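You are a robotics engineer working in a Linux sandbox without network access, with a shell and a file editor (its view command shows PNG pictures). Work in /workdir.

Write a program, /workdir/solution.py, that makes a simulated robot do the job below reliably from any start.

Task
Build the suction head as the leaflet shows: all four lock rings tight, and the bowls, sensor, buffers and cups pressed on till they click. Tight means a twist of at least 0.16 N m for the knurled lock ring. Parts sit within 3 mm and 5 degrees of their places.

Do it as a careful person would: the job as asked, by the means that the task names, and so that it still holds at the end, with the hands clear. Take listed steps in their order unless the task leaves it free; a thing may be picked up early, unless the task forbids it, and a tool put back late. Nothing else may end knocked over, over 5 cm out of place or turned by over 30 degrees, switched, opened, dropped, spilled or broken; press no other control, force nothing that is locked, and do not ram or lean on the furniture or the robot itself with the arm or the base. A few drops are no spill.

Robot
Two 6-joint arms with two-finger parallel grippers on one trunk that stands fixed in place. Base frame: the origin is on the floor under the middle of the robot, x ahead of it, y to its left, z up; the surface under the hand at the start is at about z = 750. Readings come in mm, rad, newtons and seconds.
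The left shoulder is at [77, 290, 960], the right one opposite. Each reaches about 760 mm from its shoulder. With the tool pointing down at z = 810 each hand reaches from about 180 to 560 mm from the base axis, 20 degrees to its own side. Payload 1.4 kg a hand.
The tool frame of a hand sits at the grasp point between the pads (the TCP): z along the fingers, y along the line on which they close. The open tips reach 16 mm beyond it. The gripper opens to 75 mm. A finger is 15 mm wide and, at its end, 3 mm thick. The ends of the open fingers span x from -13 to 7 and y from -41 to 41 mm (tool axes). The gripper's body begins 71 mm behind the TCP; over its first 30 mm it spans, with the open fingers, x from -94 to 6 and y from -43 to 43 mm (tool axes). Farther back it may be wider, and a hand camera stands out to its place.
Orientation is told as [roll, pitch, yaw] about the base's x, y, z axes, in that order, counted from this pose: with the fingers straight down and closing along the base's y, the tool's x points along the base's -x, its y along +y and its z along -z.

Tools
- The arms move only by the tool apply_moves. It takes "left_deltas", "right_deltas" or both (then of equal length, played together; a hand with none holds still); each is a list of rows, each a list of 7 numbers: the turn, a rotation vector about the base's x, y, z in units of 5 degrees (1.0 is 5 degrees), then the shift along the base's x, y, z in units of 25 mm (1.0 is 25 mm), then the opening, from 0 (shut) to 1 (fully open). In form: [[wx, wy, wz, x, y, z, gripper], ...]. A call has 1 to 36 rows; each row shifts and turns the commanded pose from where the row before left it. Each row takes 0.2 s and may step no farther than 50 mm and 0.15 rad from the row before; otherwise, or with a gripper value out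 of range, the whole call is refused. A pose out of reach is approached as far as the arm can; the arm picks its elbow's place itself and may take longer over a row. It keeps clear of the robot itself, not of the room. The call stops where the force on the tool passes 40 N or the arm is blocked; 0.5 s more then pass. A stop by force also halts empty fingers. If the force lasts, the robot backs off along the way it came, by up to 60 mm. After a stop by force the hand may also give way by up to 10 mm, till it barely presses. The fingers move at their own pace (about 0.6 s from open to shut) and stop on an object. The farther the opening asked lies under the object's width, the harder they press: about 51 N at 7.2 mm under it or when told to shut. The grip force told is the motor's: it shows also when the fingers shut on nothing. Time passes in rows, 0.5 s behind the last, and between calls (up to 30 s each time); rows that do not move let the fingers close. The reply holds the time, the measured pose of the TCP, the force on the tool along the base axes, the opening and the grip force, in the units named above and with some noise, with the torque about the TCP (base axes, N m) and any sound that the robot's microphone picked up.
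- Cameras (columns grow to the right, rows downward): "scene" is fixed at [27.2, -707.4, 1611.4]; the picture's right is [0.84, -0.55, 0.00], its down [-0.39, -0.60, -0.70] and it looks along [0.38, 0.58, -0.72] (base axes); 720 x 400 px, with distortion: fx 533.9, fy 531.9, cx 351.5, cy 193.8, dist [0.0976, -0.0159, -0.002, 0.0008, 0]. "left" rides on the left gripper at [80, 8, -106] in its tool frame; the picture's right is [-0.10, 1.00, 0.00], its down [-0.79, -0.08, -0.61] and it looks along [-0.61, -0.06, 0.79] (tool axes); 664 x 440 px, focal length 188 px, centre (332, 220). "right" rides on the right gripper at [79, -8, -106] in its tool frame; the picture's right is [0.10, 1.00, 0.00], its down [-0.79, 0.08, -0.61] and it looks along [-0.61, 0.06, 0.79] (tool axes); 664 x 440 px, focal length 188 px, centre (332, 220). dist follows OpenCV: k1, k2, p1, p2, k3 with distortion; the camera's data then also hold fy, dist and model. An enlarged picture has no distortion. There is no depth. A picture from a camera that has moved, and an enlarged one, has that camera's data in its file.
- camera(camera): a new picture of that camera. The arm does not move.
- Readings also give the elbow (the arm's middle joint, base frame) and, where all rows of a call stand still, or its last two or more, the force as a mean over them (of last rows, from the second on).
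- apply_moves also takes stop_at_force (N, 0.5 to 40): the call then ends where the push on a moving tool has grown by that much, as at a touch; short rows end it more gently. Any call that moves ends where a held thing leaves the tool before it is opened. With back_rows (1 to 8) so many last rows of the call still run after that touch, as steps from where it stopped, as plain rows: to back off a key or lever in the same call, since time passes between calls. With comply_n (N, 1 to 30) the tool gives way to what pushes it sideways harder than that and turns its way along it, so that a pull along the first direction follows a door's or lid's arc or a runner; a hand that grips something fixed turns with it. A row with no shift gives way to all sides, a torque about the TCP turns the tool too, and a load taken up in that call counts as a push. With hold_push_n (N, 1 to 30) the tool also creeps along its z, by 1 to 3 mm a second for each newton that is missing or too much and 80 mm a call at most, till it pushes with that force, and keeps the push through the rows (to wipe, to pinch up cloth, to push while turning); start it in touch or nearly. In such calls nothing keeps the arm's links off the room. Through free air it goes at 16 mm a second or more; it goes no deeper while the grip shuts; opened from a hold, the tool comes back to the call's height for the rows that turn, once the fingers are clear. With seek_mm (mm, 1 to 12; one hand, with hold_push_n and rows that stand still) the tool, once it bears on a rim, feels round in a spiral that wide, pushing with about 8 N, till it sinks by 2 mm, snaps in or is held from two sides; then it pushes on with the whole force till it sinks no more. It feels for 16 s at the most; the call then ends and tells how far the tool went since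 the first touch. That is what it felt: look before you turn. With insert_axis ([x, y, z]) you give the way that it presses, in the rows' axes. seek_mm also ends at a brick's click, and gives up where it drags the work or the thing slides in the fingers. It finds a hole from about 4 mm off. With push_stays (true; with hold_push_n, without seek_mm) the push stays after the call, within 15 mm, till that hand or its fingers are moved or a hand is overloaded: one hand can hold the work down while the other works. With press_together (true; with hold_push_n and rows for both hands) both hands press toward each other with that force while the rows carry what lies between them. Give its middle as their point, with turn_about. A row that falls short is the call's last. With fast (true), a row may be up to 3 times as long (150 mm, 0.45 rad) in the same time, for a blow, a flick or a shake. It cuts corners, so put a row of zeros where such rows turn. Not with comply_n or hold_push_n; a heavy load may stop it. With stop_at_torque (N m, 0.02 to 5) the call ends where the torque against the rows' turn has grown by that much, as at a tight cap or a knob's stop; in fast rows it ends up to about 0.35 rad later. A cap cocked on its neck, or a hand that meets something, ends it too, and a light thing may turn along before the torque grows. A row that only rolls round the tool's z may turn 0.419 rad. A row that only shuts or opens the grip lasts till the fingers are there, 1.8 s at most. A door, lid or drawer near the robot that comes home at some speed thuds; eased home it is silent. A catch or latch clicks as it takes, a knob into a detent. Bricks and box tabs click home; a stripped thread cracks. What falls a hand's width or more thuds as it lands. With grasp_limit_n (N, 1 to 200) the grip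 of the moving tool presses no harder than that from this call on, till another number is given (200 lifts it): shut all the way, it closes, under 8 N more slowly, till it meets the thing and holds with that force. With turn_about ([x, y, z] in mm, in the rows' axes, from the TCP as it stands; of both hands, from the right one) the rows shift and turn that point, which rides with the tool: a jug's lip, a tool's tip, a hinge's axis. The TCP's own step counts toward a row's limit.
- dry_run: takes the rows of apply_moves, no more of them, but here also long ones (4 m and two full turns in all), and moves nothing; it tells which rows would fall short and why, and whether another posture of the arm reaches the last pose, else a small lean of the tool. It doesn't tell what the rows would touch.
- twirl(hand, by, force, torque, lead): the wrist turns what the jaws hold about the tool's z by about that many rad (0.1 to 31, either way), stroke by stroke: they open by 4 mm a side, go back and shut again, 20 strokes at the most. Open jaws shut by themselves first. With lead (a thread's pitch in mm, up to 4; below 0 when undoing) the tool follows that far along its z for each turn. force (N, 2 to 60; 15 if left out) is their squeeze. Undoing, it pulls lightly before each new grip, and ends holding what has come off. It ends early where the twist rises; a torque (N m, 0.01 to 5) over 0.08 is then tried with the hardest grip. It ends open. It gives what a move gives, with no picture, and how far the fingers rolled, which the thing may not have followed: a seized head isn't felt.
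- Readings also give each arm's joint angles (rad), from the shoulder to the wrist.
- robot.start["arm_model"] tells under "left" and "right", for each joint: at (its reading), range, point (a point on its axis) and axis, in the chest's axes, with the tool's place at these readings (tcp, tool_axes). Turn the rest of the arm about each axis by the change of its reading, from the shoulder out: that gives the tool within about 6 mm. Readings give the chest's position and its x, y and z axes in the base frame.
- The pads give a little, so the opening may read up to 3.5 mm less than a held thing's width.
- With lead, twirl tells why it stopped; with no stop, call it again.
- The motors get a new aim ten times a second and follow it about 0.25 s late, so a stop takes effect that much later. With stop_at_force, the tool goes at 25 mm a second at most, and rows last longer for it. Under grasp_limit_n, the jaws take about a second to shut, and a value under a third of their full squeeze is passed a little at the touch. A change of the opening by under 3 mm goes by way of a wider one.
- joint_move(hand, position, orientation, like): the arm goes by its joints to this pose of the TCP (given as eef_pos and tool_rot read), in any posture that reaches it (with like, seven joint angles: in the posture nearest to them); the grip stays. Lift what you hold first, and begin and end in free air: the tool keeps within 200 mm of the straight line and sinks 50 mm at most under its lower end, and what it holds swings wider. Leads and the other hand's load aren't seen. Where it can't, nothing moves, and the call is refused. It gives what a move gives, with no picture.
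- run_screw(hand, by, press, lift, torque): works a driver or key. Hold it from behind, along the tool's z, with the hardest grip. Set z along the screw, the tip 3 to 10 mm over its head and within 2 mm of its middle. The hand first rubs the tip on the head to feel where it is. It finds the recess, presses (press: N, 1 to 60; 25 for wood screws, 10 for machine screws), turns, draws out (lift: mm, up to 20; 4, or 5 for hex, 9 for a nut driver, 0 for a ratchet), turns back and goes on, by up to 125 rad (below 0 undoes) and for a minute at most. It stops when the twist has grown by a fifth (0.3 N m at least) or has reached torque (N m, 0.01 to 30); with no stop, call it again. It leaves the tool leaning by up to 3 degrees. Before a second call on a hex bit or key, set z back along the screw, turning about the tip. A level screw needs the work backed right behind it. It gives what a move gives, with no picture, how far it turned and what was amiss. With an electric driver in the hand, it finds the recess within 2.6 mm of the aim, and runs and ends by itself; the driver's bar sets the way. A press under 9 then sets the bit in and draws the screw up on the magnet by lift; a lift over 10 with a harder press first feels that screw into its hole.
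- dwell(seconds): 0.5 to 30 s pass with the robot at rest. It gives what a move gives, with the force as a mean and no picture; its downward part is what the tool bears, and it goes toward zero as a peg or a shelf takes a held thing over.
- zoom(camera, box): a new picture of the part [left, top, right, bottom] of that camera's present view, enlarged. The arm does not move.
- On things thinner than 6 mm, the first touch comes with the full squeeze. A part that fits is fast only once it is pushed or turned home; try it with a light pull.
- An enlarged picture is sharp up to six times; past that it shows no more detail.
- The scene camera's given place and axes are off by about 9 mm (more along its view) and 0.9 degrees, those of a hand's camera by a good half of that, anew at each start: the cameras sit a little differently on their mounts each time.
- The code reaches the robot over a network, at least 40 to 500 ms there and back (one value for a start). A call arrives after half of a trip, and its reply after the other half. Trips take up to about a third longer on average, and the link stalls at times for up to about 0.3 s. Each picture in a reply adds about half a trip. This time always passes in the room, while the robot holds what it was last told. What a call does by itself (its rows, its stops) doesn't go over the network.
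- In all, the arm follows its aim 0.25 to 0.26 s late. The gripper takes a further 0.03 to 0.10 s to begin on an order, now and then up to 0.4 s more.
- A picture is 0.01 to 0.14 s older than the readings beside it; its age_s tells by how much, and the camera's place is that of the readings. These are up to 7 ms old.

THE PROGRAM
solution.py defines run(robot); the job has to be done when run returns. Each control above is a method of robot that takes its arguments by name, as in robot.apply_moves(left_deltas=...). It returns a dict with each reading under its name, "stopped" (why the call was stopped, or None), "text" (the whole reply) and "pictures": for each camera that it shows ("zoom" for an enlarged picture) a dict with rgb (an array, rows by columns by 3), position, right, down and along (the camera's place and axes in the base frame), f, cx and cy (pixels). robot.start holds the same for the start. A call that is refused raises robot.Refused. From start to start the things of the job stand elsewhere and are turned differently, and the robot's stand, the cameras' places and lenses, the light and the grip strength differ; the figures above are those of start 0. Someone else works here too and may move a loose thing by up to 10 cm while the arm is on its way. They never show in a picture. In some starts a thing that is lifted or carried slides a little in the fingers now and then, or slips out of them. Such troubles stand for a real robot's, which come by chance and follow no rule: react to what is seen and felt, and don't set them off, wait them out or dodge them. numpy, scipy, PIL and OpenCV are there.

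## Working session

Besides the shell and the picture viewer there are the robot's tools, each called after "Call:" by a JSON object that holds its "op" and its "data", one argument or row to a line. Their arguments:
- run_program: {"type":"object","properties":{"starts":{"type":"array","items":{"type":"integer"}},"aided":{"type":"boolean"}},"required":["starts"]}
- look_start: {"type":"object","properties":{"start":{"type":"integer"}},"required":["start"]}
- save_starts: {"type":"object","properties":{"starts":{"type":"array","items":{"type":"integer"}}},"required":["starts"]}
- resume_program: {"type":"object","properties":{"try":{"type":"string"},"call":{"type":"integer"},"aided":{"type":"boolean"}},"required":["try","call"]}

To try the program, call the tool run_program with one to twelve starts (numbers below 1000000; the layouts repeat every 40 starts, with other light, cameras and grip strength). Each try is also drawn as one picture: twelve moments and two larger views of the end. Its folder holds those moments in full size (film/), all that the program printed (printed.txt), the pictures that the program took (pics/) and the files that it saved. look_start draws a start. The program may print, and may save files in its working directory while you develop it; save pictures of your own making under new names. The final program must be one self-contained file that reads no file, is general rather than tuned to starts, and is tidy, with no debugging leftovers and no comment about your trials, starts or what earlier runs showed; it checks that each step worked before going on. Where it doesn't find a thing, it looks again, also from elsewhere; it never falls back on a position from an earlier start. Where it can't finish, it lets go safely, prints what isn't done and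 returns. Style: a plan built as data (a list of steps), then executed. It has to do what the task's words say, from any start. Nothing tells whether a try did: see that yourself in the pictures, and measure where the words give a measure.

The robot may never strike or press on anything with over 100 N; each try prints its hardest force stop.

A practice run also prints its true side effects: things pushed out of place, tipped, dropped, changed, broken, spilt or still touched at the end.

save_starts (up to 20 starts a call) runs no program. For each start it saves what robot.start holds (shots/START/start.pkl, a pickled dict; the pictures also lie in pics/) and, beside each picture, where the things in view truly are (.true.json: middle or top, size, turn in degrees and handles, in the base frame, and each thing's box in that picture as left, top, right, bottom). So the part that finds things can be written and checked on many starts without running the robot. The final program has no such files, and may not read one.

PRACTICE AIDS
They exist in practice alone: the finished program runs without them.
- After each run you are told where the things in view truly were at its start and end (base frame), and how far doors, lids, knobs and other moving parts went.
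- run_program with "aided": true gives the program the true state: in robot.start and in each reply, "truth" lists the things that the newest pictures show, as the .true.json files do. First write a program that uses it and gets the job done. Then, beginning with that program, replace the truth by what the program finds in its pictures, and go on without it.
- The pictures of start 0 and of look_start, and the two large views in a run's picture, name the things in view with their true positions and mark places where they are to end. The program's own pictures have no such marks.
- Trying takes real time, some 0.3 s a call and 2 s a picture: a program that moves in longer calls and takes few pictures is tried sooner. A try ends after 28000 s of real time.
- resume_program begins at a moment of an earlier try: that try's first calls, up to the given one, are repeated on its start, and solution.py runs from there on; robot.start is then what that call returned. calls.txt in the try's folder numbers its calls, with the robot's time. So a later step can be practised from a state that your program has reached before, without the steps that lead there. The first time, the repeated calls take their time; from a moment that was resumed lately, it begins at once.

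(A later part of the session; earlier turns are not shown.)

```bash
cd /workdir; ls; ls src dev runs tmp | head -120; wc -l src/*.py dev/*.py
```

```text
dev
pics
runs
shots
solution.py
src
start0
tile.py
tmp
dev:
__pycache__
ba.py
ba2.py
build.py
devlog.py
fr1.py
kin1.py
kin2.py
lib.py
t1.py
t2.py
t3.py
x.py

runs:
002_start1
003_start1
004_start1
005_start1
006_start0
006_start1
006_start2
006_start3
007_start1
007_start41
008_start1
008_start41
008_start81
009_start12

src:
a_head.py
b_model.py
c_view.py
d_arm.py

tmp:
K.pkl
V.pkl
V2.pkl
a.png
b.png
c.png
mats.pkl
   88 src/a_head.py
   25 src/b_model.py
  244 src/c_view.py
  265 src/d_arm.py
   75 dev/ba.py
   20 dev/ba2.py
    9 dev/build.py
   24 dev/devlog.py
   24 dev/fr1.py
   22 dev/kin1.py
   25 dev/kin2.py
  622 dev/lib.py
   15 dev/t1.py
   21 dev/t2.py
   26 dev/t3.py
   95 dev/x.py
 1600 total
```

```bash
cd /workdir; cat src/a_head.py src/b_model.py src/c_view.py
```

```text
"""Build the suction head as the leaflet shows.

All places are kept in the mat's frame: the origin lies on the mat under the
middle of the base plate, x points toward the leaflet, y to the left, z up.
Lengths are in mm, angles in rad.  Poses are 4 x 4 matrices.
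"""
from dataclasses import dataclass, field

import cv2
import numpy as np
from scipy.spatial.transform import Rotation

cv2.setNumThreads(1)

X, Y, Z = np.eye(3)
DEG = np.pi / 180
TOOL_DOWN = np.diag([-1.0, 1.0, -1.0])


class Trouble(Exception):
    """A step did not work and has to be tried anew."""


# ---------------------------------------------------------------- geometry

def turn(vector):
    return Rotation.from_rotvec(vector).as_matrix()


def turn_vector(matrix):
    return Rotation.from_matrix(matrix).as_rotvec()


def unit(v):
    return v / np.maximum(np.linalg.norm(v, axis=-1, keepdims=True), 1e-9)


def angle_between(a, b):
    return np.arccos(np.clip(np.sum(a * b, axis=-1), -1, 1))


def pose_of(rotation=np.eye(3), place=(0, 0, 0)):
    rotation, place = np.asarray(rotation, float), np.asarray(place, float)
    pose = np.zeros(np.broadcast_shapes(rotation.shape[:-2], place.shape[:-1]) + (4, 4))
    pose[..., :3, :3], pose[..., :3, 3], pose[..., 3, 3] = rotation, place, 1
    return pose


def inverse(pose):
    back = np.swapaxes(pose[..., :3, :3], -1, -2)
    return pose_of(back, -(back @ pose[..., :3, 3:])[..., 0])


def carry(pose, points):
    """Points (n, 3) of a frame, in the frame that holds the pose (or each of the poses)."""
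    return np.asarray(points, float) @ np.swapaxes(pose[..., :3, :3], -1, -2) + (
        pose[..., None, :3, 3] if pose.ndim > 2 else pose[:3, 3])


def shifted(pose, shift):
    return pose_of(pose[..., :3, :3], pose[..., :3, 3] + shift)


def nudged(pose, step):
    """The pose shifted by step[:3] and turned about its own origin by step[3:]."""
    return pose_of(turn(step[3:]) @ pose[:3, :3], pose[:3, 3] + step[:3])


def step_between(start, end):
    return np.r_[end[:3, 3] - start[:3, 3], turn_vector(end[:3, :3] @ start[:3, :3].T)]


def frame_along(axis):
    """A rotation whose z is the axis."""
    side = unit(np.cross(axis, X if abs(axis[0]) < 0.8 else Y))
    return np.column_stack([np.cross(side, axis), side, axis])


def level(azimuth):
    """Level unit vectors at these azimuths."""
    return np.stack([np.cos(azimuth), np.sin(azimuth), np.zeros(np.shape(azimuth))], -1)


def camera_pose(shot):
    axes = np.column_stack([shot["right"], shot["down"], shot["along"]])
    return pose_of(Rotation.from_matrix(axes).as_matrix(), shot["position"])


# ---------------------------------------------------------------- the kit

MAT_HEIGHT = 762.0
TABLE_Z = -12.0
PLATE_Z = 33.4
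MAT = np.array([[-200.0, -400.0, TABLE_Z], [90.0, 400.0, 0.0]])
PLATE = np.array([[-60.0, -120.0, PLATE_Z - 18], [60.0, 120.0, PLATE_Z]])
BAR = np.array([[-163.0, -76.0, 0.0], [-131.0, 76.0, 16.0]])
STEMS = [(38.0, 95.0), (38.0, -95.0), (-38.0, 95.0), (-38.0, -95.0)]
STEM_HEIGHT = 64.0
SEATS = [(30.0, 31.0), (30.0, -31.0)]
SENSOR_HOLE = (-34.0, 0.0)
BUFFER_HOLES = [(-34.0, 46.0), (-34.0, -46.0)]
BAR_HOLES = [(-147.0, 60.0), (-147.0, 0.0), (-147.0, -60.0)]
PINS = [(3, 358), (3, 303), (3, 248), (3, 192), (-147, 277), (-147, 218),
        (-78, -198), (-78, -274), (10, -350)]


def finger_corners(opening, side):
    """Corners of one finger's hull in the tool frame."""
    outline = [(7, 16, 3), (-9, 16, 3), (7, -10, 8), (-36, -10, 8), (7, -55, 23), (-84, -55, 23),
               (7, -71, 23), (-98, -62, 23), (-98, -71, 23)]
    return np.array([(x, side * (opening / 2 + y), z) for x, z, thick in outline for y in (0, thick)])


# ---------------------------------------------------------------- pictures

class View:
    """A picture with its camera's pose in the mat's frame."""

    def __init__(self, shot, pose):
        self.rgb, self.f, self.pose = shot["rgb"], shot["f"], pose
        self.middle = np.array([shot["cx"], shot["cy"]]) - 0.5
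        self.size = np.array(self.rgb.shape[1::-1])
        self.image = cv2.GaussianBlur(self.rgb.astype(np.float32), (0, 0), 0.7)
        self.hidden = np.zeros(self.rgb.shape[:2], np.uint8)

    @property
    def eye(self):
        return self.pose[:3, 3]

    def project(self, points, pose=None):
        """Pixels of points; those behind the camera land far outside."""
        pose = self.pose if pose is None else pose
        local = (points - pose[:3, 3]) @ pose[:3, :3]
        pixels = self.middle + self.f * local[..., :2] / np.maximum(local[..., 2:], 5)
        return np.where(local[..., 2:] > 5, np.clip(pixels, -2e4, 2e4), -2e4)

    def rays(self, pixels):
        flat = (np.asarray(pixels) - self.middle) / self.f
        return np.concatenate([flat, np.ones(flat.shape[:-1] + (1,))], -1) @ self.pose[:3, :3].T

    def on_level(self, pixels, z):
        rays = self.rays(pixels)
        return self.eye + rays * ((z - self.eye[2]) / np.minimum(rays[..., 2:], -1e-3))

    def sample(self, image, pixels, outside=0):
        flat = pixels.reshape(len(pixels), -1, 2).astype(np.float32)
        values = cv2.remap(image, flat, None, cv2.INTER_LINEAR,
                           borderMode=cv2.BORDER_CONSTANT, borderValue=outside)
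        return values.reshape(pixels.shape[:-1] + image.shape[2:])

    def shows(self, pixels, border=3):
        inside = ((pixels >= border) & (pixels < self.size - border - 1)).all(-1)
        cells = np.clip(pixels, 0, self.size - 1).astype(int)
        return inside & (self.hidden[cells[..., 1], cells[..., 0]] == 0)

    def paint(self, mask, points, value=1, grow=0, pose=None):
        """Fill the hull of the points' image in a mask."""
        pixels = self.project(points, pose)
        if (pixels > -2e4).all():
            hull = cv2.convexHull(np.round(pixels).astype(np.int32))
            cv2.fillConvexPoly(mask, hull, value)
            if grow:
                cv2.polylines(mask, [hull], True, value, 2 * grow)

    def normals(self, points, tangents):
        """Pixels of outline points, and the unit normals of the outline there."""
        pixels = self.project(points)
        along = unit(self.project(points + 0.1 * tangents) - pixels)
        return pixels, np.stack([-along[:, 1], along[:, 0]], -1)

    def edges(self, points, tangents, reach, image=None):
        """Look across an outline for the picture's edges.

        Gives the offset of each edge in pixels, its strength, and how the
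        outline point's pixel moves across the edge with the point.
        """
        image = self.image if image is None else image
        pixels, normals = self.normals(points, tangents)
        spacing = max(0.5, reach / 10)
        steps = np.arange(-int(reach / spacing) - 2, int(reach / spacing) + 3) * spacing
        along = np.stack([normals[:, 1], -normals[:, 0]], -1)
        grid = (pixels[:, None, None] + normals[:, None, None] * steps[:, None, None]
                + along[:, None, None] * np.array([-1.5, 0, 1.5])[:, None])
        grid = np.clip(grid, 0, self.size - 1)
        profile = self.sample(image, grid).mean(2).reshape(len(points), len(steps), -1)
        slope = np.linalg.norm(profile[:, 2:] - profile[:, :-2], axis=2) / (2 * spacing)
        before, here, after = slope[:, :-2], slope[:, 1:-1], slope[:, 2:]
        steps = steps[2:-2]
        peaks = (here > before) & (here >= after)
        best = np.argmax(peaks * here * np.exp(-0.8 * (steps / reach) ** 2), axis=1)
        rows = np.arange(len(points))
        a, b, c = before[rows, best], here[rows, best], after[rows, best]
        offsets = steps[best] + spacing * np.clip(0.5 * (a - c) / (a - 2 * b + c - 1e-6), -0.5, 0.5)
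        strength = b * peaks.any(1) * self.shows(pixels)
        local = (points - self.eye) @ self.pose[:3, :3]
        depth = np.maximum(local[:, 2:], 5)
        pull = np.c_[normals, -(normals * local[:, :2]).sum(1, keepdims=True) / depth] * self.f / depth
        return offsets, strength, pull @ self.pose[:3, :3].T


def line_points(start, end, count, margin=0.06):
    start, end = np.asarray(start, float), np.asarray(end, float)
    shares = np.linspace(margin, 1 - margin, count)[:, None]
    return start + (end - start) * shares, np.tile(unit(end - start), (count, 1))


def arc_points(centre, radius, count, middle=0.0, half=np.pi):
    angles = middle + half * ((np.arange(count) + 0.5) * 2 / count - 1)
    return np.asarray(centre, float) + radius * level(angles), level(angles + np.pi / 2)


def joined(pieces):
    return tuple(np.concatenate(column) for column in zip(*pieces))


def robust_solve(slopes, offsets, weights, scale, prior, gap):
    """The step that best meets the offsets and a prior (information, gap to its mean)."""
    step = np.zeros(slopes.shape[1])
    for widen in (3.0, 2.0, 1.4, 1.0, 1.0):
        trust = weights / (1 + ((offsets - slopes @ step) / (scale * widen)) ** 2) ** 2
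        information = slopes.T @ (slopes * trust[:, None])
        step = np.linalg.solve(information + prior, slopes.T @ (trust * offsets) + prior @ gap)
    return step, information


def crosses_box(points, eye, box):
    """Whether the box stands between each point and the eye."""
    rays = eye - points
    ends = (box[:, None] - points) / np.where(np.abs(rays) < 1e-9, 1e-9, rays)
    return np.maximum(ends.min(0).max(1), 0.004) < np.minimum(ends.max(0).min(1), 1)


def box_outline(box, eye, spacing, foot):
    """The top edges of a box; with foot, the bottom edges of the sides that face the eye."""
    pieces = []
    for axis in (0, 1):
        for end, outward in ((0, -1), (1, 1)):
            start, stop = box[0].copy(), box[1].copy()
            start[axis] = stop[axis] = box[end, axis]
            facing = (eye[axis] - start[axis]) * outward > 0
            start[2] = stop[2] = box[0 if foot and facing else 1, 2]
            length = np.linalg.norm(stop - start)
            pieces.append(line_points(start, stop, int(length / spacing), 4 / length))
    return pieces


def fixture_outline(eye, fine):
    """Points and tangents on the edges of the mat, the plate and the bar."""
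    pieces = (box_outline(MAT, eye, 12, True) + box_outline(PLATE, eye, 5, False)
              + box_outline(BAR, eye, 8, False))
    if fine:
        pieces += [arc_points((*hole, PLATE_Z), 5.0, 8) for hole in BUFFER_HOLES]
        pieces.append(arc_points((*SENSOR_HOLE, PLATE_Z), 7.0, 10))
        for x, y in SEATS:
            facing = np.arctan2(eye[1] - y, eye[0] - x)
            pieces.append(arc_points((x, y, PLATE_Z), 12.85, 8, facing, 1.3))
        for x, y in STEMS:
            facing = np.arctan2(eye[1] - y, eye[0] - x)
            half = np.arccos(min(1.0, 4 / np.hypot(eye[0] - x, eye[1] - y)))
            for across in level(facing + np.array([-half, half])):
                for radius, low, high in ((3.9, 4, 30), (2.95, 50, 61)):
                    foot = np.array([x, y, PLATE_Z]) + radius * across
                    pieces.append(line_points(foot + low * Z, foot + high * Z, 4))
    points, tangents = joined(pieces)
    clear = ~crosses_box(points, eye, PLATE + [[0.5], [-0.5]])
    return points[clear], tangents[clear]


def blueness(rgb):
    """How blue each pixel is against its brightness: about 0.3 on the mat, 0 on grey."""
    rgb = rgb.astype(np.float32)
    return (rgb[..., 2] - rgb[..., 0]) / (rgb[..., 2] + rgb[..., 0] + 25)


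def mat_evidence(rgb):
    """1 where a pixel is as blue as the mat, -1 where it is light and not blue, else near 0."""
    rgb = cv2.GaussianBlur(rgb.astype(np.float32), (0, 0), 1.0)
    blue = np.clip((blueness(rgb) - 0.14) / 0.05, -1, 1)
    light = np.clip(rgb.max(-1) / 60 - 0.9, 0.1, 1)
    return np.where(blue > 0, blue, blue * light).astype(np.float32)


def mat_pattern(spacing):
    """Points in the mat's frame, with 1 where they are blue and -1 where they are not."""
    x, y = np.meshgrid(np.arange(MAT[0, 0] - 40, MAT[1, 0] + 40, spacing) + spacing / 2,
                       np.arange(MAT[0, 1] - 60, MAT[1, 1] + 60, spacing) + spacing / 2)
    points = np.c_[x.ravel(), y.ravel(), np.zeros(x.size)]
    signs = -np.ones(len(points))
    for box, sign in ((MAT, 1), (PLATE, -1), (BAR, -1)):
        inside = ((points[:, :2] > box[0, :2]) & (points[:, :2] < box[1, :2])).all(1)
        signs[inside], points[inside, 2] = sign, box[1, 2]
    return points, signs


def find_mat(shots):
    """The mat's rough pose in the robot's base frame, from its blue in several pictures."""
    cell, low = 8.0, np.array([-300.0, -1100.0])
    x, y = np.meshgrid(np.arange(190), np.arange(275))
    ground = np.stack([low[0] + x * cell, low[1] + y * cell, np.full(x.shape, MAT_HEIGHT)], -1)
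    evidence = np.zeros(x.shape, np.float32)
    for shot in shots:
        view = View(shot, camera_pose(shot))
        seen = view.sample(mat_evidence(view.rgb), view.project(ground))
        evidence += np.where(seen > 0, seen, 0.5 * seen) * (ground[..., 0] > 60)
    points, signs = mat_pattern(cell / 2)
    best = (-np.inf, None)
    for yaw in np.arange(-70, 71, 2) * DEG:
        cells = np.round(points @ turn(yaw * Z).T / cell).astype(int) + 70
        pattern = np.zeros((141, 141), np.float32)
        np.add.at(pattern, (cells[:, 1], cells[:, 0]), signs)
        _, score, _, at = cv2.minMaxLoc(cv2.filter2D(evidence, -1, pattern, borderType=cv2.BORDER_CONSTANT))
        if score > best[0]:
            best = (score, pose_of(turn(yaw * Z), [*(low + np.array(at) * cell), MAT_HEIGHT]))
    return best[1]


def align_roughly(view, spread):
    """Bring a view near its true pose by the mat's blue; spread is the pose's covariance."""
    evidence = mat_evidence(view.rgb) * (view.hidden == 0)
    points, signs = mat_pattern(14.0)
    generator = np.random.default_rng(0)
    root, mean = np.linalg.cholesky(spread), np.zeros(6)
    scatter = 1.3 * np.eye(6)
    for blur in (5, 5, 4, 3, 3, 2, 2, 1.5, 1.5):
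        tries = mean + generator.standard_normal((200, 6)) @ scatter.T
        steps = tries @ root.T
        poses = pose_of(turn(steps[:, 3:]) @ view.pose[:3, :3], view.eye + steps[:, :3])
        local = carry(inverse(poses), points)
        pixels = view.middle + view.f * local[..., :2] / np.maximum(local[..., 2:], 5)
        seen = view.sample(cv2.GaussianBlur(evidence, (0, 0), blur), pixels)
        scores = (seen @ signs - 0.5 * np.abs(seen).sum(1)) - 2 * (tries ** 2).sum(1)
        elite = tries[np.argsort(-scores)[:25]]
        scatter = np.linalg.cholesky(0.7 * np.cov(elite.T) + 0.3 * scatter @ scatter.T)
        mean = elite.mean(0)
    view.pose = nudged(view.pose, root @ mean)


def align_to_fixture(view, expected, spread, reaches):
    """Fit a view's pose to the fixture's edges.

    Gives the information gained on the pose, and the share of the edges in
    sight that were found.
    """
    prior = np.linalg.inv(spread)
    for reach in reaches:
        points, tangents = fixture_outline(view.eye, reach < 5)
        offsets, strength, pull = view.edges(points, tangents, reach)
        slopes = np.c_[-pull, np.cross(pull, points - view.eye)]
        scale = max(0.5, reach / 5)
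        weights = np.clip(strength / 4 - 0.5, 0, 1) / (1.5 * scale) ** 2
        step, information = robust_solve(slopes, offsets, weights, scale, prior,
                                         step_between(view.pose, expected))
        view.pose = nudged(view.pose, step)
    found = (np.abs(offsets - slopes @ step) < 0.8) & (strength > 2.5)
    return information, found.sum() / max(view.shows(view.project(points)).sum(), 25)
```

```bash
cd /workdir; cat src/d_arm.py dev/build.py dev/devlog.py dev/x.py
```

```text
# ---------------------------------------------------------------- the arms

class Chain:
    """An arm's nominal kinematics in the robot's base frame."""

    JOINTS = [0, 1, 3, 4, 5, 6]
    SQUARE = np.array([0, 0, 1, 1, 1, 0]) * np.pi / 2

    def __init__(self, start, hand):
        model = start["arm_model"][hand]
        chest = np.round(start["chest position"], 0)
        self.limits = np.array(model["range"])[self.JOINTS]
        self.zero = np.array(model["at"])[self.JOINTS]
        self.points = np.array(model["point"])[self.JOINTS] + chest
        self.axes = unit(np.array(model["axis"])[self.JOINTS])
        axes = Rotation.from_matrix(np.array(model["tool_axes"]).T).as_matrix()
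        self.tool = pose_of(axes, np.array(model["tcp"]) + chest)
        tool, self.points, axes = self.forward(self.SQUARE)
        self.points[:, 1] = self.points[0, 1]
        self.zero, self.axes = self.SQUARE, np.round(axes)
        self.tool = pose_of(TOOL_DOWN, [tool[0, 3], self.points[0, 1], tool[2, 3]])

    def forward(self, joints):
        """The tool's pose, and a point on each joint's axis with that axis."""
        joints = np.asarray(joints)
        link = pose_of(place=np.zeros(joints.shape[:-1] + (3,)))
        turns = turn(((joints - self.zero)[..., None] * self.axes).reshape(-1, 3))
        turns = turns.reshape(joints.shape + (3, 3))
        moves = pose_of(turns, self.points - (turns @ self.points[:, :, None])[..., 0])
        points, axes = [], []
        for index in range(6):
            points.append(link[..., :3, :3] @ self.points[index] + link[..., :3, 3])
            axes.append(link[..., :3, :3] @ self.axes[index])
            link = link @ moves[..., index, :, :]
        return link @ self.tool, np.stack(points, -2), np.stack(axes, -2)

    def solve(self, poses):
        """Joint angles for tool poses, elbow up; NaN where the arm is too short."""
        foot = self.points[0]
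        wrist = np.array([self.points[5, 0], foot[1], self.points[4, 2]])
        _, shoulder, elbow, knuckle = (self.points[:4, 0] - foot[0]) + 1j * self.points[:4, 2]
        rotation = poses[..., :3, :3] @ TOOL_DOWN
        centre = poses[..., :3, 3] - rotation @ (self.tool[:3, 3] - wrist)
        out = centre - foot
        swing = np.arctan2(out[..., 1], out[..., 0])
        rest = turn(-swing[..., None] * Z) @ rotation
        pitch = np.arctan2(rest[..., 0, 2], rest[..., 2, 2])
        lean = -np.arcsin(np.clip(rest[..., 1, 2], -1, 1))
        roll = np.arctan2(rest[..., 1, 0], rest[..., 1, 1])
        drop = wrist[0] - foot[0] + 1j * wrist[2] - knuckle
        span = (np.hypot(out[..., 0], out[..., 1]) + 1j * centre[..., 2]
                - drop * np.exp(-1j * pitch) - shoulder)
        upper, fore = elbow - shoulder, knuckle - elbow
        cosine = (abs(span) ** 2 - abs(upper) ** 2 - abs(fore) ** 2) / (2 * abs(upper * fore))
        bend = np.arccos(np.where(np.abs(cosine) < 1, cosine, np.nan)) + np.angle(fore / upper)
        lift = -np.angle(span / (upper + fore * np.exp(-1j * np.nan_to_num(bend))))
        signs = self.axes.sum(1)
        return self.SQUARE + signs * np.stack([swing, lift, bend, pitch - lift - bend, lean, roll], -1)

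    def torques(self, tool, points, axes):
        """The arm's weight on each joint in N m, roughly."""
        centres = np.array([points[0], (points[1] + points[2]) / 2, (points[2] + points[3]) / 2,
                            points[4], points[5], carry(tool, [-10, 0, -105])])
        newtons = np.array([0, 12.8, 9.8, 4.4, 3.9, 7.4])
        moments = np.cumsum((centres * newtons[:, None])[::-1], 0)[::-1]
        levers = moments - np.cumsum(newtons[::-1])[::-1, None] * points
        return (axes * np.cross(levers, -Z)).sum(1) / 1000


class Calibration:
    """Where an arm's tool and camera truly are for its readings, learnt from pictures.

    A Kalman filter holds the foot's pose in the mat's frame, each joint's offset,
    sag under weight and play, and the camera's pose on its mount.
    """

    FOOT, OFFSET, SAG, PLAY, MOUNT = (slice(6 * n, 6 * n + 6) for n in range(5))
    WOBBLE = np.diag([0.3] * 3 + [0.0015] * 3) ** 2

    def __init__(self, chain, mount, base):
        self.chain, self.nominal_mount, self.nominal_base = chain, mount, base
        self.state = np.zeros(30)
        self.state[self.SAG] = [0, 0.0008, 0.001, 0.008, 0.018, 0.02]
        self.state[self.PLAY] = [-0.0028, -0.0008, -0.0003, -0.0004, -0.001, -0.001]
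        self.spread = np.diag([25, 25, 10, 0.015, 0.015, 0.04,
                               0.01, 0.015, 0.02, 0.04, 0.03, 0.04,
                               1e-5, 0.001, 0.002, 0.004, 0.007, 0.01,
                               0.0012, 0.0007, 0.0005, 0.0005, 0.0007, 0.0007,
                               4, 2.5, 5, 0.007, 0.007, 0.007]) ** 2
        self.local = np.zeros(6)

    @property
    def base(self):
        """The robot's base frame in the mat's frame, as this arm's foot has it."""
        foot = pose_of(place=self.chain.points[0])
        return nudged(self.nominal_base @ foot, self.state[self.FOOT]) @ inverse(foot)

    @property
    def mount(self):
        return nudged(self.nominal_mount, self.state[self.MOUNT])

    def errors(self, joints, sides):
        torques = self.chain.torques(*self.chain.forward(joints))
        return self.state[self.OFFSET] + self.state[self.SAG] * torques + self.state[self.PLAY] * sides

    def tool(self, joints, sides):
        """The tool's true pose for joint readings; sides tells where each joint came from."""
        pose = self.base @ self.chain.forward(joints + self.errors(joints, sides))[0]
        return nudged(pose, self.local)

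    def joints(self, pose, sides=0):
        """The joint readings at which the tool truly has this pose."""
        true = self.chain.solve(inverse(self.base) @ nudged(pose, -self.local))
        if np.isnan(true).any():
            raise Trouble("a place is out of reach")
        return true - self.errors(true - self.state[self.OFFSET], sides)

    def rough_joints(self, poses):
        return self.chain.solve(inverse(self.base) @ poses) - self.state[self.OFFSET]

    def camera(self, joints, sides):
        """The camera's expected pose and how it moves with the filter's state."""
        base = self.base
        torques = self.chain.torques(*self.chain.forward(joints))
        tool, points, axes = self.chain.forward(joints + self.errors(joints, sides))
        tool, points, axes = base @ tool, carry(base, points), axes @ base[:3, :3].T
        pose = tool @ self.mount
        by_joint = np.r_[np.cross(axes, pose[:3, 3] - points).T, axes.T]
        by_foot = np.eye(6)
        by_foot[:3, 3:] = np.cross(np.eye(3), pose[:3, 3] - points[0]).T
        by_mount = np.kron(np.eye(2), tool[:3, :3])
        return pose, np.c_[by_foot, by_joint, by_joint * torques, by_joint * sides, by_mount]

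    def learn(self, slopes, noise, step, information):
        """Take in a fit that moved a quantity by step; slopes ties it to the state."""
        total = slopes @ self.spread @ slopes.T + noise
        shared = self.spread @ slopes.T
        self.state = self.state + shared @ np.linalg.solve(total, step)
        gained = np.linalg.solve(np.eye(len(step)) + information @ total, information)
        self.spread = self.spread - shared @ gained @ shared.T
        self.spread = (self.spread + self.spread.T) / 2 + np.diag(np.diag(self.spread)) * 1e-5

    def locate(self, view, joints, sides):
        """Set a view's pose by the fixture's edges in it, learn from it, and tell if they were found."""
        expected, slopes = self.camera(joints, sides)
        spread = slopes @ self.spread @ slopes.T + self.WOBBLE
        across = np.c_[np.eye(3) / 200, np.cross(np.eye(3), expected[:3, 2]).T]
        doubt = view.f * np.sqrt(np.linalg.eigvalsh(across @ spread @ across.T)[-1])
        view.pose = expected
        if doubt > 14:
            align_roughly(view, spread)
        reaches = [r for r in (14, 10, 7) if r < 2.5 * doubt] + [4.5, 3, 2]
        information, share = align_to_fixture(view, expected, spread, reaches)
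        step = step_between(expected, view.pose)
        self.local = np.zeros(6)
        view.share, view.chi, view.doubt, view.step = share, step @ np.linalg.solve(spread, step), doubt, step  # DEV
        if share < (0.5 if doubt > 5 else 0.3) or step @ np.linalg.solve(spread, step) > 60:
            view.pose = expected
            return False
        self.learn(slopes, self.WOBBLE, step, information)
        self.local = step_between(self.tool(joints, sides), view.pose @ inverse(self.mount))
        return True


class Arm:
    """One arm, moved in the mat's frame with its joints' friction made up for."""

    FULL_OPENING = 75.0
    FRICTION = np.array([0.0055, 0.013, 0.013, 0.008, 0.006, 0.006])

    def __init__(self, robot, hand, mat):
        self.robot, self.hand = robot, hand
        self.side = 1 if hand == "left" else -1
        self.chain = Chain(robot.start, hand)
        self.reading = self.chain.zero
        self.sides = np.zeros(6)
        self.take(robot.start)
        self.command = self.chain.forward(self.reading)[0]
        shot = robot.start["pictures"][hand]
        self.lens = {"f": shot["f"], "middle": np.array([shot["cx"], shot["cy"]]),
                     "size": np.array(shot["rgb"].shape[1::-1])}
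        self.calibration = Calibration(self.chain, inverse(self.command) @ camera_pose(shot), inverse(mat))
        self.opening = self.FULL_OPENING
        self.lead = np.array([-self.FRICTION, self.FRICTION])

    def note(self, joints):
        self.sides = np.clip(self.sides + (joints - self.reading) / 0.003, -1, 1)
        self.reading = joints

    def take(self, reply):
        """Keep the readings of a reply."""
        rotation = Rotation.from_euler("xyz", reply[self.hand + "_tool_rot"]).as_matrix() @ TOOL_DOWN
        joints = self.chain.solve(pose_of(rotation, reply[self.hand + "_eef_pos"]))
        told = np.array(reply[self.hand + "_joint angles"])[Chain.JOINTS]
        self.note(joints if np.abs(joints - told).max() < 0.03 else told)
        self.width = reply[self.hand + "_gripper_width"]
        self.reply = reply
        return reply

    @property
    def pose(self):
        return self.calibration.tool(self.reading, self.sides)

    def send(self, commands, **options):
        """Play rows through these commanded joint angles."""
        rows, last = [], self.command
        for pose in self.chain.forward(np.array(commands))[0]:
            step = step_between(last, pose)
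            count = int(max(np.linalg.norm(step[:3]) / 48, np.linalg.norm(step[3:]) / 0.145)) + 1
            row = [*step[3:] / count / (5 * DEG), *step[:3] / count / 25, self.opening / self.FULL_OPENING]
            rows += [[float(value) for value in row]] * count
            last = pose
        for first in range(0, len(rows), 36):
            self.take(self.robot.apply_moves(**{self.hand + "_deltas": rows[first:first + 36]}, **options))
            if self.reply["stopped"]:
                self.command = self.chain.forward(self.reading)[0]
                return self.reply
        self.command = last
        return self.reply

    def follow(self, path, slack=0.0008, **options):
        """Go through joint readings, each joint led by as much as its friction holds it back."""
        commands, at = [], self.reading.copy()
        for joints in path:
            way = np.sign(joints - at) * (np.abs(joints - at) > slack)
            at = np.where(way != 0, joints, at)
            lead = np.where(way > 0, self.lead[1], np.where(way < 0, self.lead[0], self.lead.mean(0)))
            commands.append(at + lead)
        if len(path) > 1:
            self.note(path[-2])
        self.send(commands, **options)
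        return way, commands[-1]

    def picture(self, points=None, margin=0.0):
        """A view of these points, enlarged as far as they allow; the whole view without points."""
        if points is None:
            shot = self.robot.camera(camera=self.hand)["pictures"][self.hand]
        else:
            local = carry(inverse(self.pose @ self.calibration.mount), np.reshape(points, (-1, 3)))
            depth = np.maximum(local[:, 2:], 20)
            pixels = self.lens["middle"] + self.lens["f"] * local[:, :2] / depth
            room = self.lens["f"] * margin / depth
            size = self.lens["size"]
            low, high = np.clip((pixels - room).min(0), 0, size), np.clip((pixels + room).max(0), 0, size)
            half = size / 2 * np.clip(((high - low) / size).max(), 1 / 6, 0.99)
            middle = np.clip((low + high) / 2, half + 0.01, size - half - 0.01)
            box = [float(value) for value in (*(middle - half), *(middle + half))]
            shot = self.robot.zoom(camera=self.hand, box=box)["pictures"]["zoom"]
        joints = self.chain.solve(camera_pose(shot) @ inverse(self.calibration.nominal_mount))
        if np.abs(joints - self.reading).max() < 0.05:
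            self.note(joints)
        view = View(shot, self.pose @ self.calibration.mount)
        for side in (-1, 1):
            view.paint(view.hidden, finger_corners(self.width, side), 1, 3, self.calibration.mount)
        view.paint(view.hidden, np.array([(x, y, z) for x in (-94, 6) for y in (-45, 45) for z in (-68, -110)]),
                   1, 3, self.calibration.mount)
        return view

    def look(self, points=None, margin=0.0):
        """A picture whose pose is fitted to the fixture."""
        view = self.picture(points, margin)
        view.located = self.calibration.locate(view, self.reading, self.sides)
        return view


"""build.py [tail.py]: join the sources into solution.py; with a tail, a development run"""
import sys,glob,re
src=''.join(open(f).read() for f in sorted(glob.glob('/workdir/src/[a-z]_*.py')))
open('/workdir/dev/lib.py','w').write(src)
if len(sys.argv)>1:
    out=src+open('/workdir/dev/devlog.py').read()+open(sys.argv[1]).read()
else:
    out=''.join(l for l in src.splitlines(True) if not l.rstrip().endswith('# DEV')).rstrip()+'\n'
open('/workdir/solution.py','w').write(out)

import pickle, sys, time, traceback
class Recorder:
    """logs every call to calls.pkl (a stream of pickles; pictures as png)"""
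    def __init__(s, robot):
        s.r, s.start, s.Refused, s.n = robot, robot.start, robot.Refused, 0
        s.file = open('calls.pkl', 'wb'); s.put('start', {}, robot.start)
    def put(s, name, args, reply):
        reply = dict(reply)
        reply['pictures'] = {c: dict(p, rgb=cv2.imencode('.png', p['rgb'], [cv2.IMWRITE_PNG_COMPRESSION, 1])[1]) for c, p in reply.get('pictures', {}).items()}
        pickle.dump((name, args, reply), s.file); s.file.flush()
    def __getattr__(s, name):
        def call(**args):
            reply = getattr(s.r, name)(**args); s.n += 1; s.put(name, args, reply); return reply
        return call
np.set_printoptions(precision=2, suppress=True, linewidth=200)
def run(robot):
    global REC
    out = sys.stdout; sys.stdout = open('dev.txt', 'w', buffering=1); t = time.time(); REC = Recorder(robot); end = None
    try: end = main(REC)
    except Exception:
        traceback.print_exc(file=sys.stdout); end = traceback.format_exc()[-300:]
    sys.stdout = out
    print('wall %.0f cpu %.0f' % (time.time() - t, time.process_time()), end or '')
"""development helpers"""
import numpy as np, pickle, time, os, cv2
from scipy.spatial.transform import Rotation as Rot
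R0=np.diag([-1.,1,-1])
def rv(v): return Rot.from_rotvec(v).as_matrix()
def vr(R): return Rot.from_matrix(R).as_rotvec()
def rpy2R(a): return Rot.from_euler('xyz',a).as_matrix()@R0
def R2rpy(R): return Rot.from_matrix(R@R0.T).as_euler('xyz')
class Log:
    def __init__(s,robot):
        s.r=robot; s.log=[('start',{},robot.start)]; s.state=dict(robot.start); s.Refused=robot.Refused; s.start=robot.start
    def __getattr__(s,n):
        def f(**k):
            r=getattr(s.r,n)(**k); s.log.append((n,k,r)); s.state.update({a:b for a,b in r.items()}); return r
        return f
    def pose(s,h): return np.array(s.state[h+'_eef_pos']),rpy2R(s.state[h+'_tool_rot'])
    def save(s,name='log.pkl'): pickle.dump(s.log,open(name,'wb'))
def rows(dp,dr,g,n=None,v=30,w=0.12):
    dp=np.array(dp,float);dr=np.array(dr,float)
    n=n or int(max(1,np.ceil(np.linalg.norm(dp)/v),np.ceil(np.linalg.norm(dr)/w)))
    return [[*(dr/n/np.radians(5)).tolist(),*(dp/n/25).tolist(),g]]*n
J=[0,1,3,4,5,6]
class Kin:
    def __init__(s,start,h):
        m=start['arm_model'][h]; c=np.array(start['chest position']); A=np.array(start['chest axes']).T
        s.q0=np.array(m['at'])[J]; s.lim=np.array(m['range'])[J]
        s.pt=np.array(m['point'])[J]+[0,0,960.]; s.ax=np.array(m['axis'])[J]; s.ax/=np.linalg.norm(s.ax,axis=1)[:,None]
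        s.p0=np.array(m['tcp'])+[0,0,960.]; u,_,v=np.linalg.svd(np.array(m['tool_axes']).T); s.R0=u@v
    def fk(s,q,jac=False):
        R=np.eye(3);t=np.zeros(3);ax=[];pt=[]
        for i in range(6):
            ax.append(R@s.ax[i]);pt.append(R@s.pt[i]+t)
            Ri=cv2.Rodrigues(s.ax[i]*(q[i]-s.q0[i]))[0]
            t=t+R@(s.pt[i]-Ri@s.pt[i]);R=R@Ri
        p=R@s.p0+t;Rt=R@s.R0
        if not jac: return p,Rt
        ax=np.array(ax);pt=np.array(pt)
        return p,Rt,np.vstack([np.cross(ax,p-pt).T,ax.T]),pt
    def ik(s,p,R,q=None):
        q=(s.q0 if q is None else q).copy()
        for i in range(60):
            pp,RR,Jm,_=s.fk(q,True)
            e=np.r_[p-pp,vr(R@RR.T)*200];Jm=Jm*np.array([1,1,1,200,200,200])[:,None]
            if np.abs(e).max()<1e-3:break
            d=np.linalg.solve(Jm.T@Jm+np.eye(6)*25,Jm.T@e);q=np.clip(q+d*min(1,0.4/np.abs(d).max()),s.lim[:,0],s.lim[:,1])
        return q,np.abs(e).max()
def loadlog(d): return pickle.load(open(f'/workdir/runs/{d}/log.pkl','rb'))
class Arm:
    def __init__(s,b,h):
        s.b=b;s.h=h;s.k=Kin(b.start,h);s.p,s.R=b.pose(h);s.g=1.0;s.q=s.k.q0.copy()
        c=b.start['pictures'][h]; Rc=np.array([c['right'],c['down'],c['along']]).T
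        s.cR=s.R.T@Rc; s.cp=s.R.T@(c['position']-s.p); s.f=c['f']
    def go(s,p,R,g=None,n=None,v=30,**k):
        if g is not None: s.g=g
        rs=rows(np.array(p)-s.p,vr(R@s.R.T),s.g,n=n,v=v)
        r=s.b.apply_moves(**{s.h+'_deltas':rs},**k); s.p=np.array(p,float);s.R=R
        return r
    def look(s,pt,size):
        p,R=s.b.pose(s.h); X=(R@s.cR).T@(np.array(pt)-(p+R@s.cp))
        u=332+s.f*X[0]/X[2];v=220+s.f*X[1]/X[2]; w=min(332,max(55.4,s.f*size/2/X[2]));hh=w*440/664
        u=np.clip(u,w,664-w);v=np.clip(v,hh,440-hh)
        return s.b.zoom(camera=s.h,box=[float(u-w),float(v-hh),float(u+w),float(v+hh)])
def pics(L):
    out=[];st={}
    for i,(n,a,r) in enumerate(L):
        st.update(r)
        if n in('zoom','camera'):
            p=dict(list(r['pictures'].values())[0]);p['cam']=a['camera'];p['i']=i;p['st']=dict(st)
            p['R']=np.array([p['right'],p['down'],p['along']]).T; u,_,v=np.linalg.svd(p['R']);p['R']=u@v; out.append(p)
    return out
def tile(ims,out,cols=2,scale=1.0):
    w=int(max(i.shape[1] for i in ims)*scale);h=int(max(i.shape[0] for i in ims)*scale)
    o=np.zeros((h*((len(ims)+cols-1)//cols),w*cols,3),np.uint8)
    for k,i in enumerate(ims):
        if i.ndim==2:i=np.dstack([i]*3)
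        i=cv2.resize(np.clip(i,0,255).astype(np.uint8),(int(i.shape[1]*scale),int(i.shape[0]*scale)),interpolation=cv2.INTER_AREA if scale<1 else cv2.INTER_CUBIC)
        o[k//cols*h:k//cols*h+i.shape[0],k%cols*w:k%cols*w+i.shape[1]]=i
    cv2.imwrite('/workdir/tmp/'+out,o[:,:,::-1])
def proj(p,X):
    Y=(np.asarray(X,float)-p['position'])@p['R']
    return np.stack([p['cx']+p['f']*Y[...,0]/Y[...,2],p['cy']+p['f']*Y[...,1]/Y[...,2]],-1)
def ray(p,uv,z):
    uv=np.asarray(uv,float)
    d=np.stack([(uv[...,0]-p['cx'])/p['f'],(uv[...,1]-p['cy'])/p['f'],np.ones(uv.shape[:-1])],-1)@p['R'].T
    return p['position']+d*((z-p['position'][2])/d[...,2])[...,None]
def ortho(P,C,yaw,z,xr,yr,res):
    # picture: right = -y(local), up = +x(local)
    xs=np.arange(xr[1],xr[0],-res);ys=np.arange(yr[1],yr[0],-res)
    G=np.stack([xs[:,None]+0*ys,ys+0*xs[:,None],np.zeros((len(xs),len(ys)))],-1)@rv([0,0,yaw]).T+[C[0],C[1],z]
    o=np.zeros(G.shape,np.uint8)
    for p in P:
        uv=proj(p,G).astype(np.float32)-0.5;h,w=p['rgb'].shape[:2]
        m=(uv[...,0]>=0)&(uv[...,0]<w-1)&(uv[...,1]>=0)&(uv[...,1]<h-1)
        o[m]=cv2.remap(p['rgb'],uv[...,0],uv[...,1],cv2.INTER_LINEAR)[m]
    return o
```

View /workdir/start0/pics/000_scene.png

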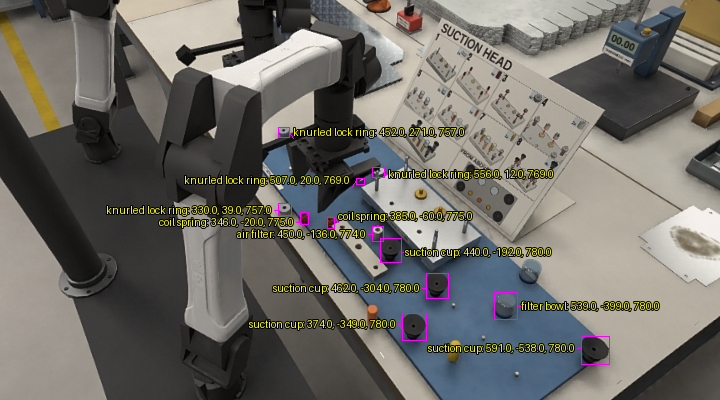

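```bash
cd /workdir; cat > /tmp/p.py <<'E'
import json,glob,pickle,numpy as np
M=pickle.load(open('tmp/mats.pkl','rb'))
print(type(M))
for s in range(20):
    T={}
    for f in glob.glob(f'shots/{s}/pics/*.true.json'):
        d=json.load(open(f))
        L=d if isinstance(d,list) else d.get('things',d)
        for t in L: T[t['name']]=t
    if s==0: print(list(T.values())[0]); print(list(T))
    m=M[s]
    out=[]
    for n,t in T.items():
        c=np.array(t.get('centre',t.get('middle',[0,0,0])))
        p=m[:3,:3].T@(c-m[:3,3])
        tl=t.get('tilt',0)
        if tl and abs(tl)>5: out.append(f"{n}{np.round(p).astype(int).tolist()}t{tl:.0f}")
    print(s,np.round(m[:2,3]),round(np.degrees(np.arctan2(m[1,0],m[0,0]))),out)
E
python /tmp/p.py
```

```text
<class 'dict'>
{'name': 'coil spring', 'centre': [440.0, 107.0, 775.0], 'size': [15.0, 15.0, 26.0], 'yaw': 14.0, 'tilt': 0, 'foot_top_z': [762.0, 788.0], 'box': [324, 202, 332, 214]}
['coil spring', 'air filter', 'knurled lock ring', 'suction cup', 'filter bowl', 'buffer peg']
0 [ 556. -140.] 0 []
1 [452. -92.] 0 []
2 [ 444. -156.] 0 []
3 [ 452. -188.] 0 []
4 [492. -84.] -2 []
5 [404.  12.] 0 []
6 [ 412. -156.] 0 []
7 [ 396. -380.] -48 []
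8 [ 444. -108.] 0 []
9 [ 388. -148.] -2 []
10 [452. -36.] 0 ['knurled lock ring[-217, 213, -1]t51']
11 [556. -52.] 0 []
12 [460. -44.] 0 []
13 [500. -84.] -2 ['air filter[-236, 185, -3]t90']
14 [548. -44.] -2 []
15 [ 396. -116.] 0 []
16 [444. -52.] -2 []
17 [484.  -4.] -2 []
18 [ 436. -148.] -2 ['coil spring[-68, 418, -5]t90']
19 [388. -44.] 0 ['suction cup[117, -262, 3]t75']
```

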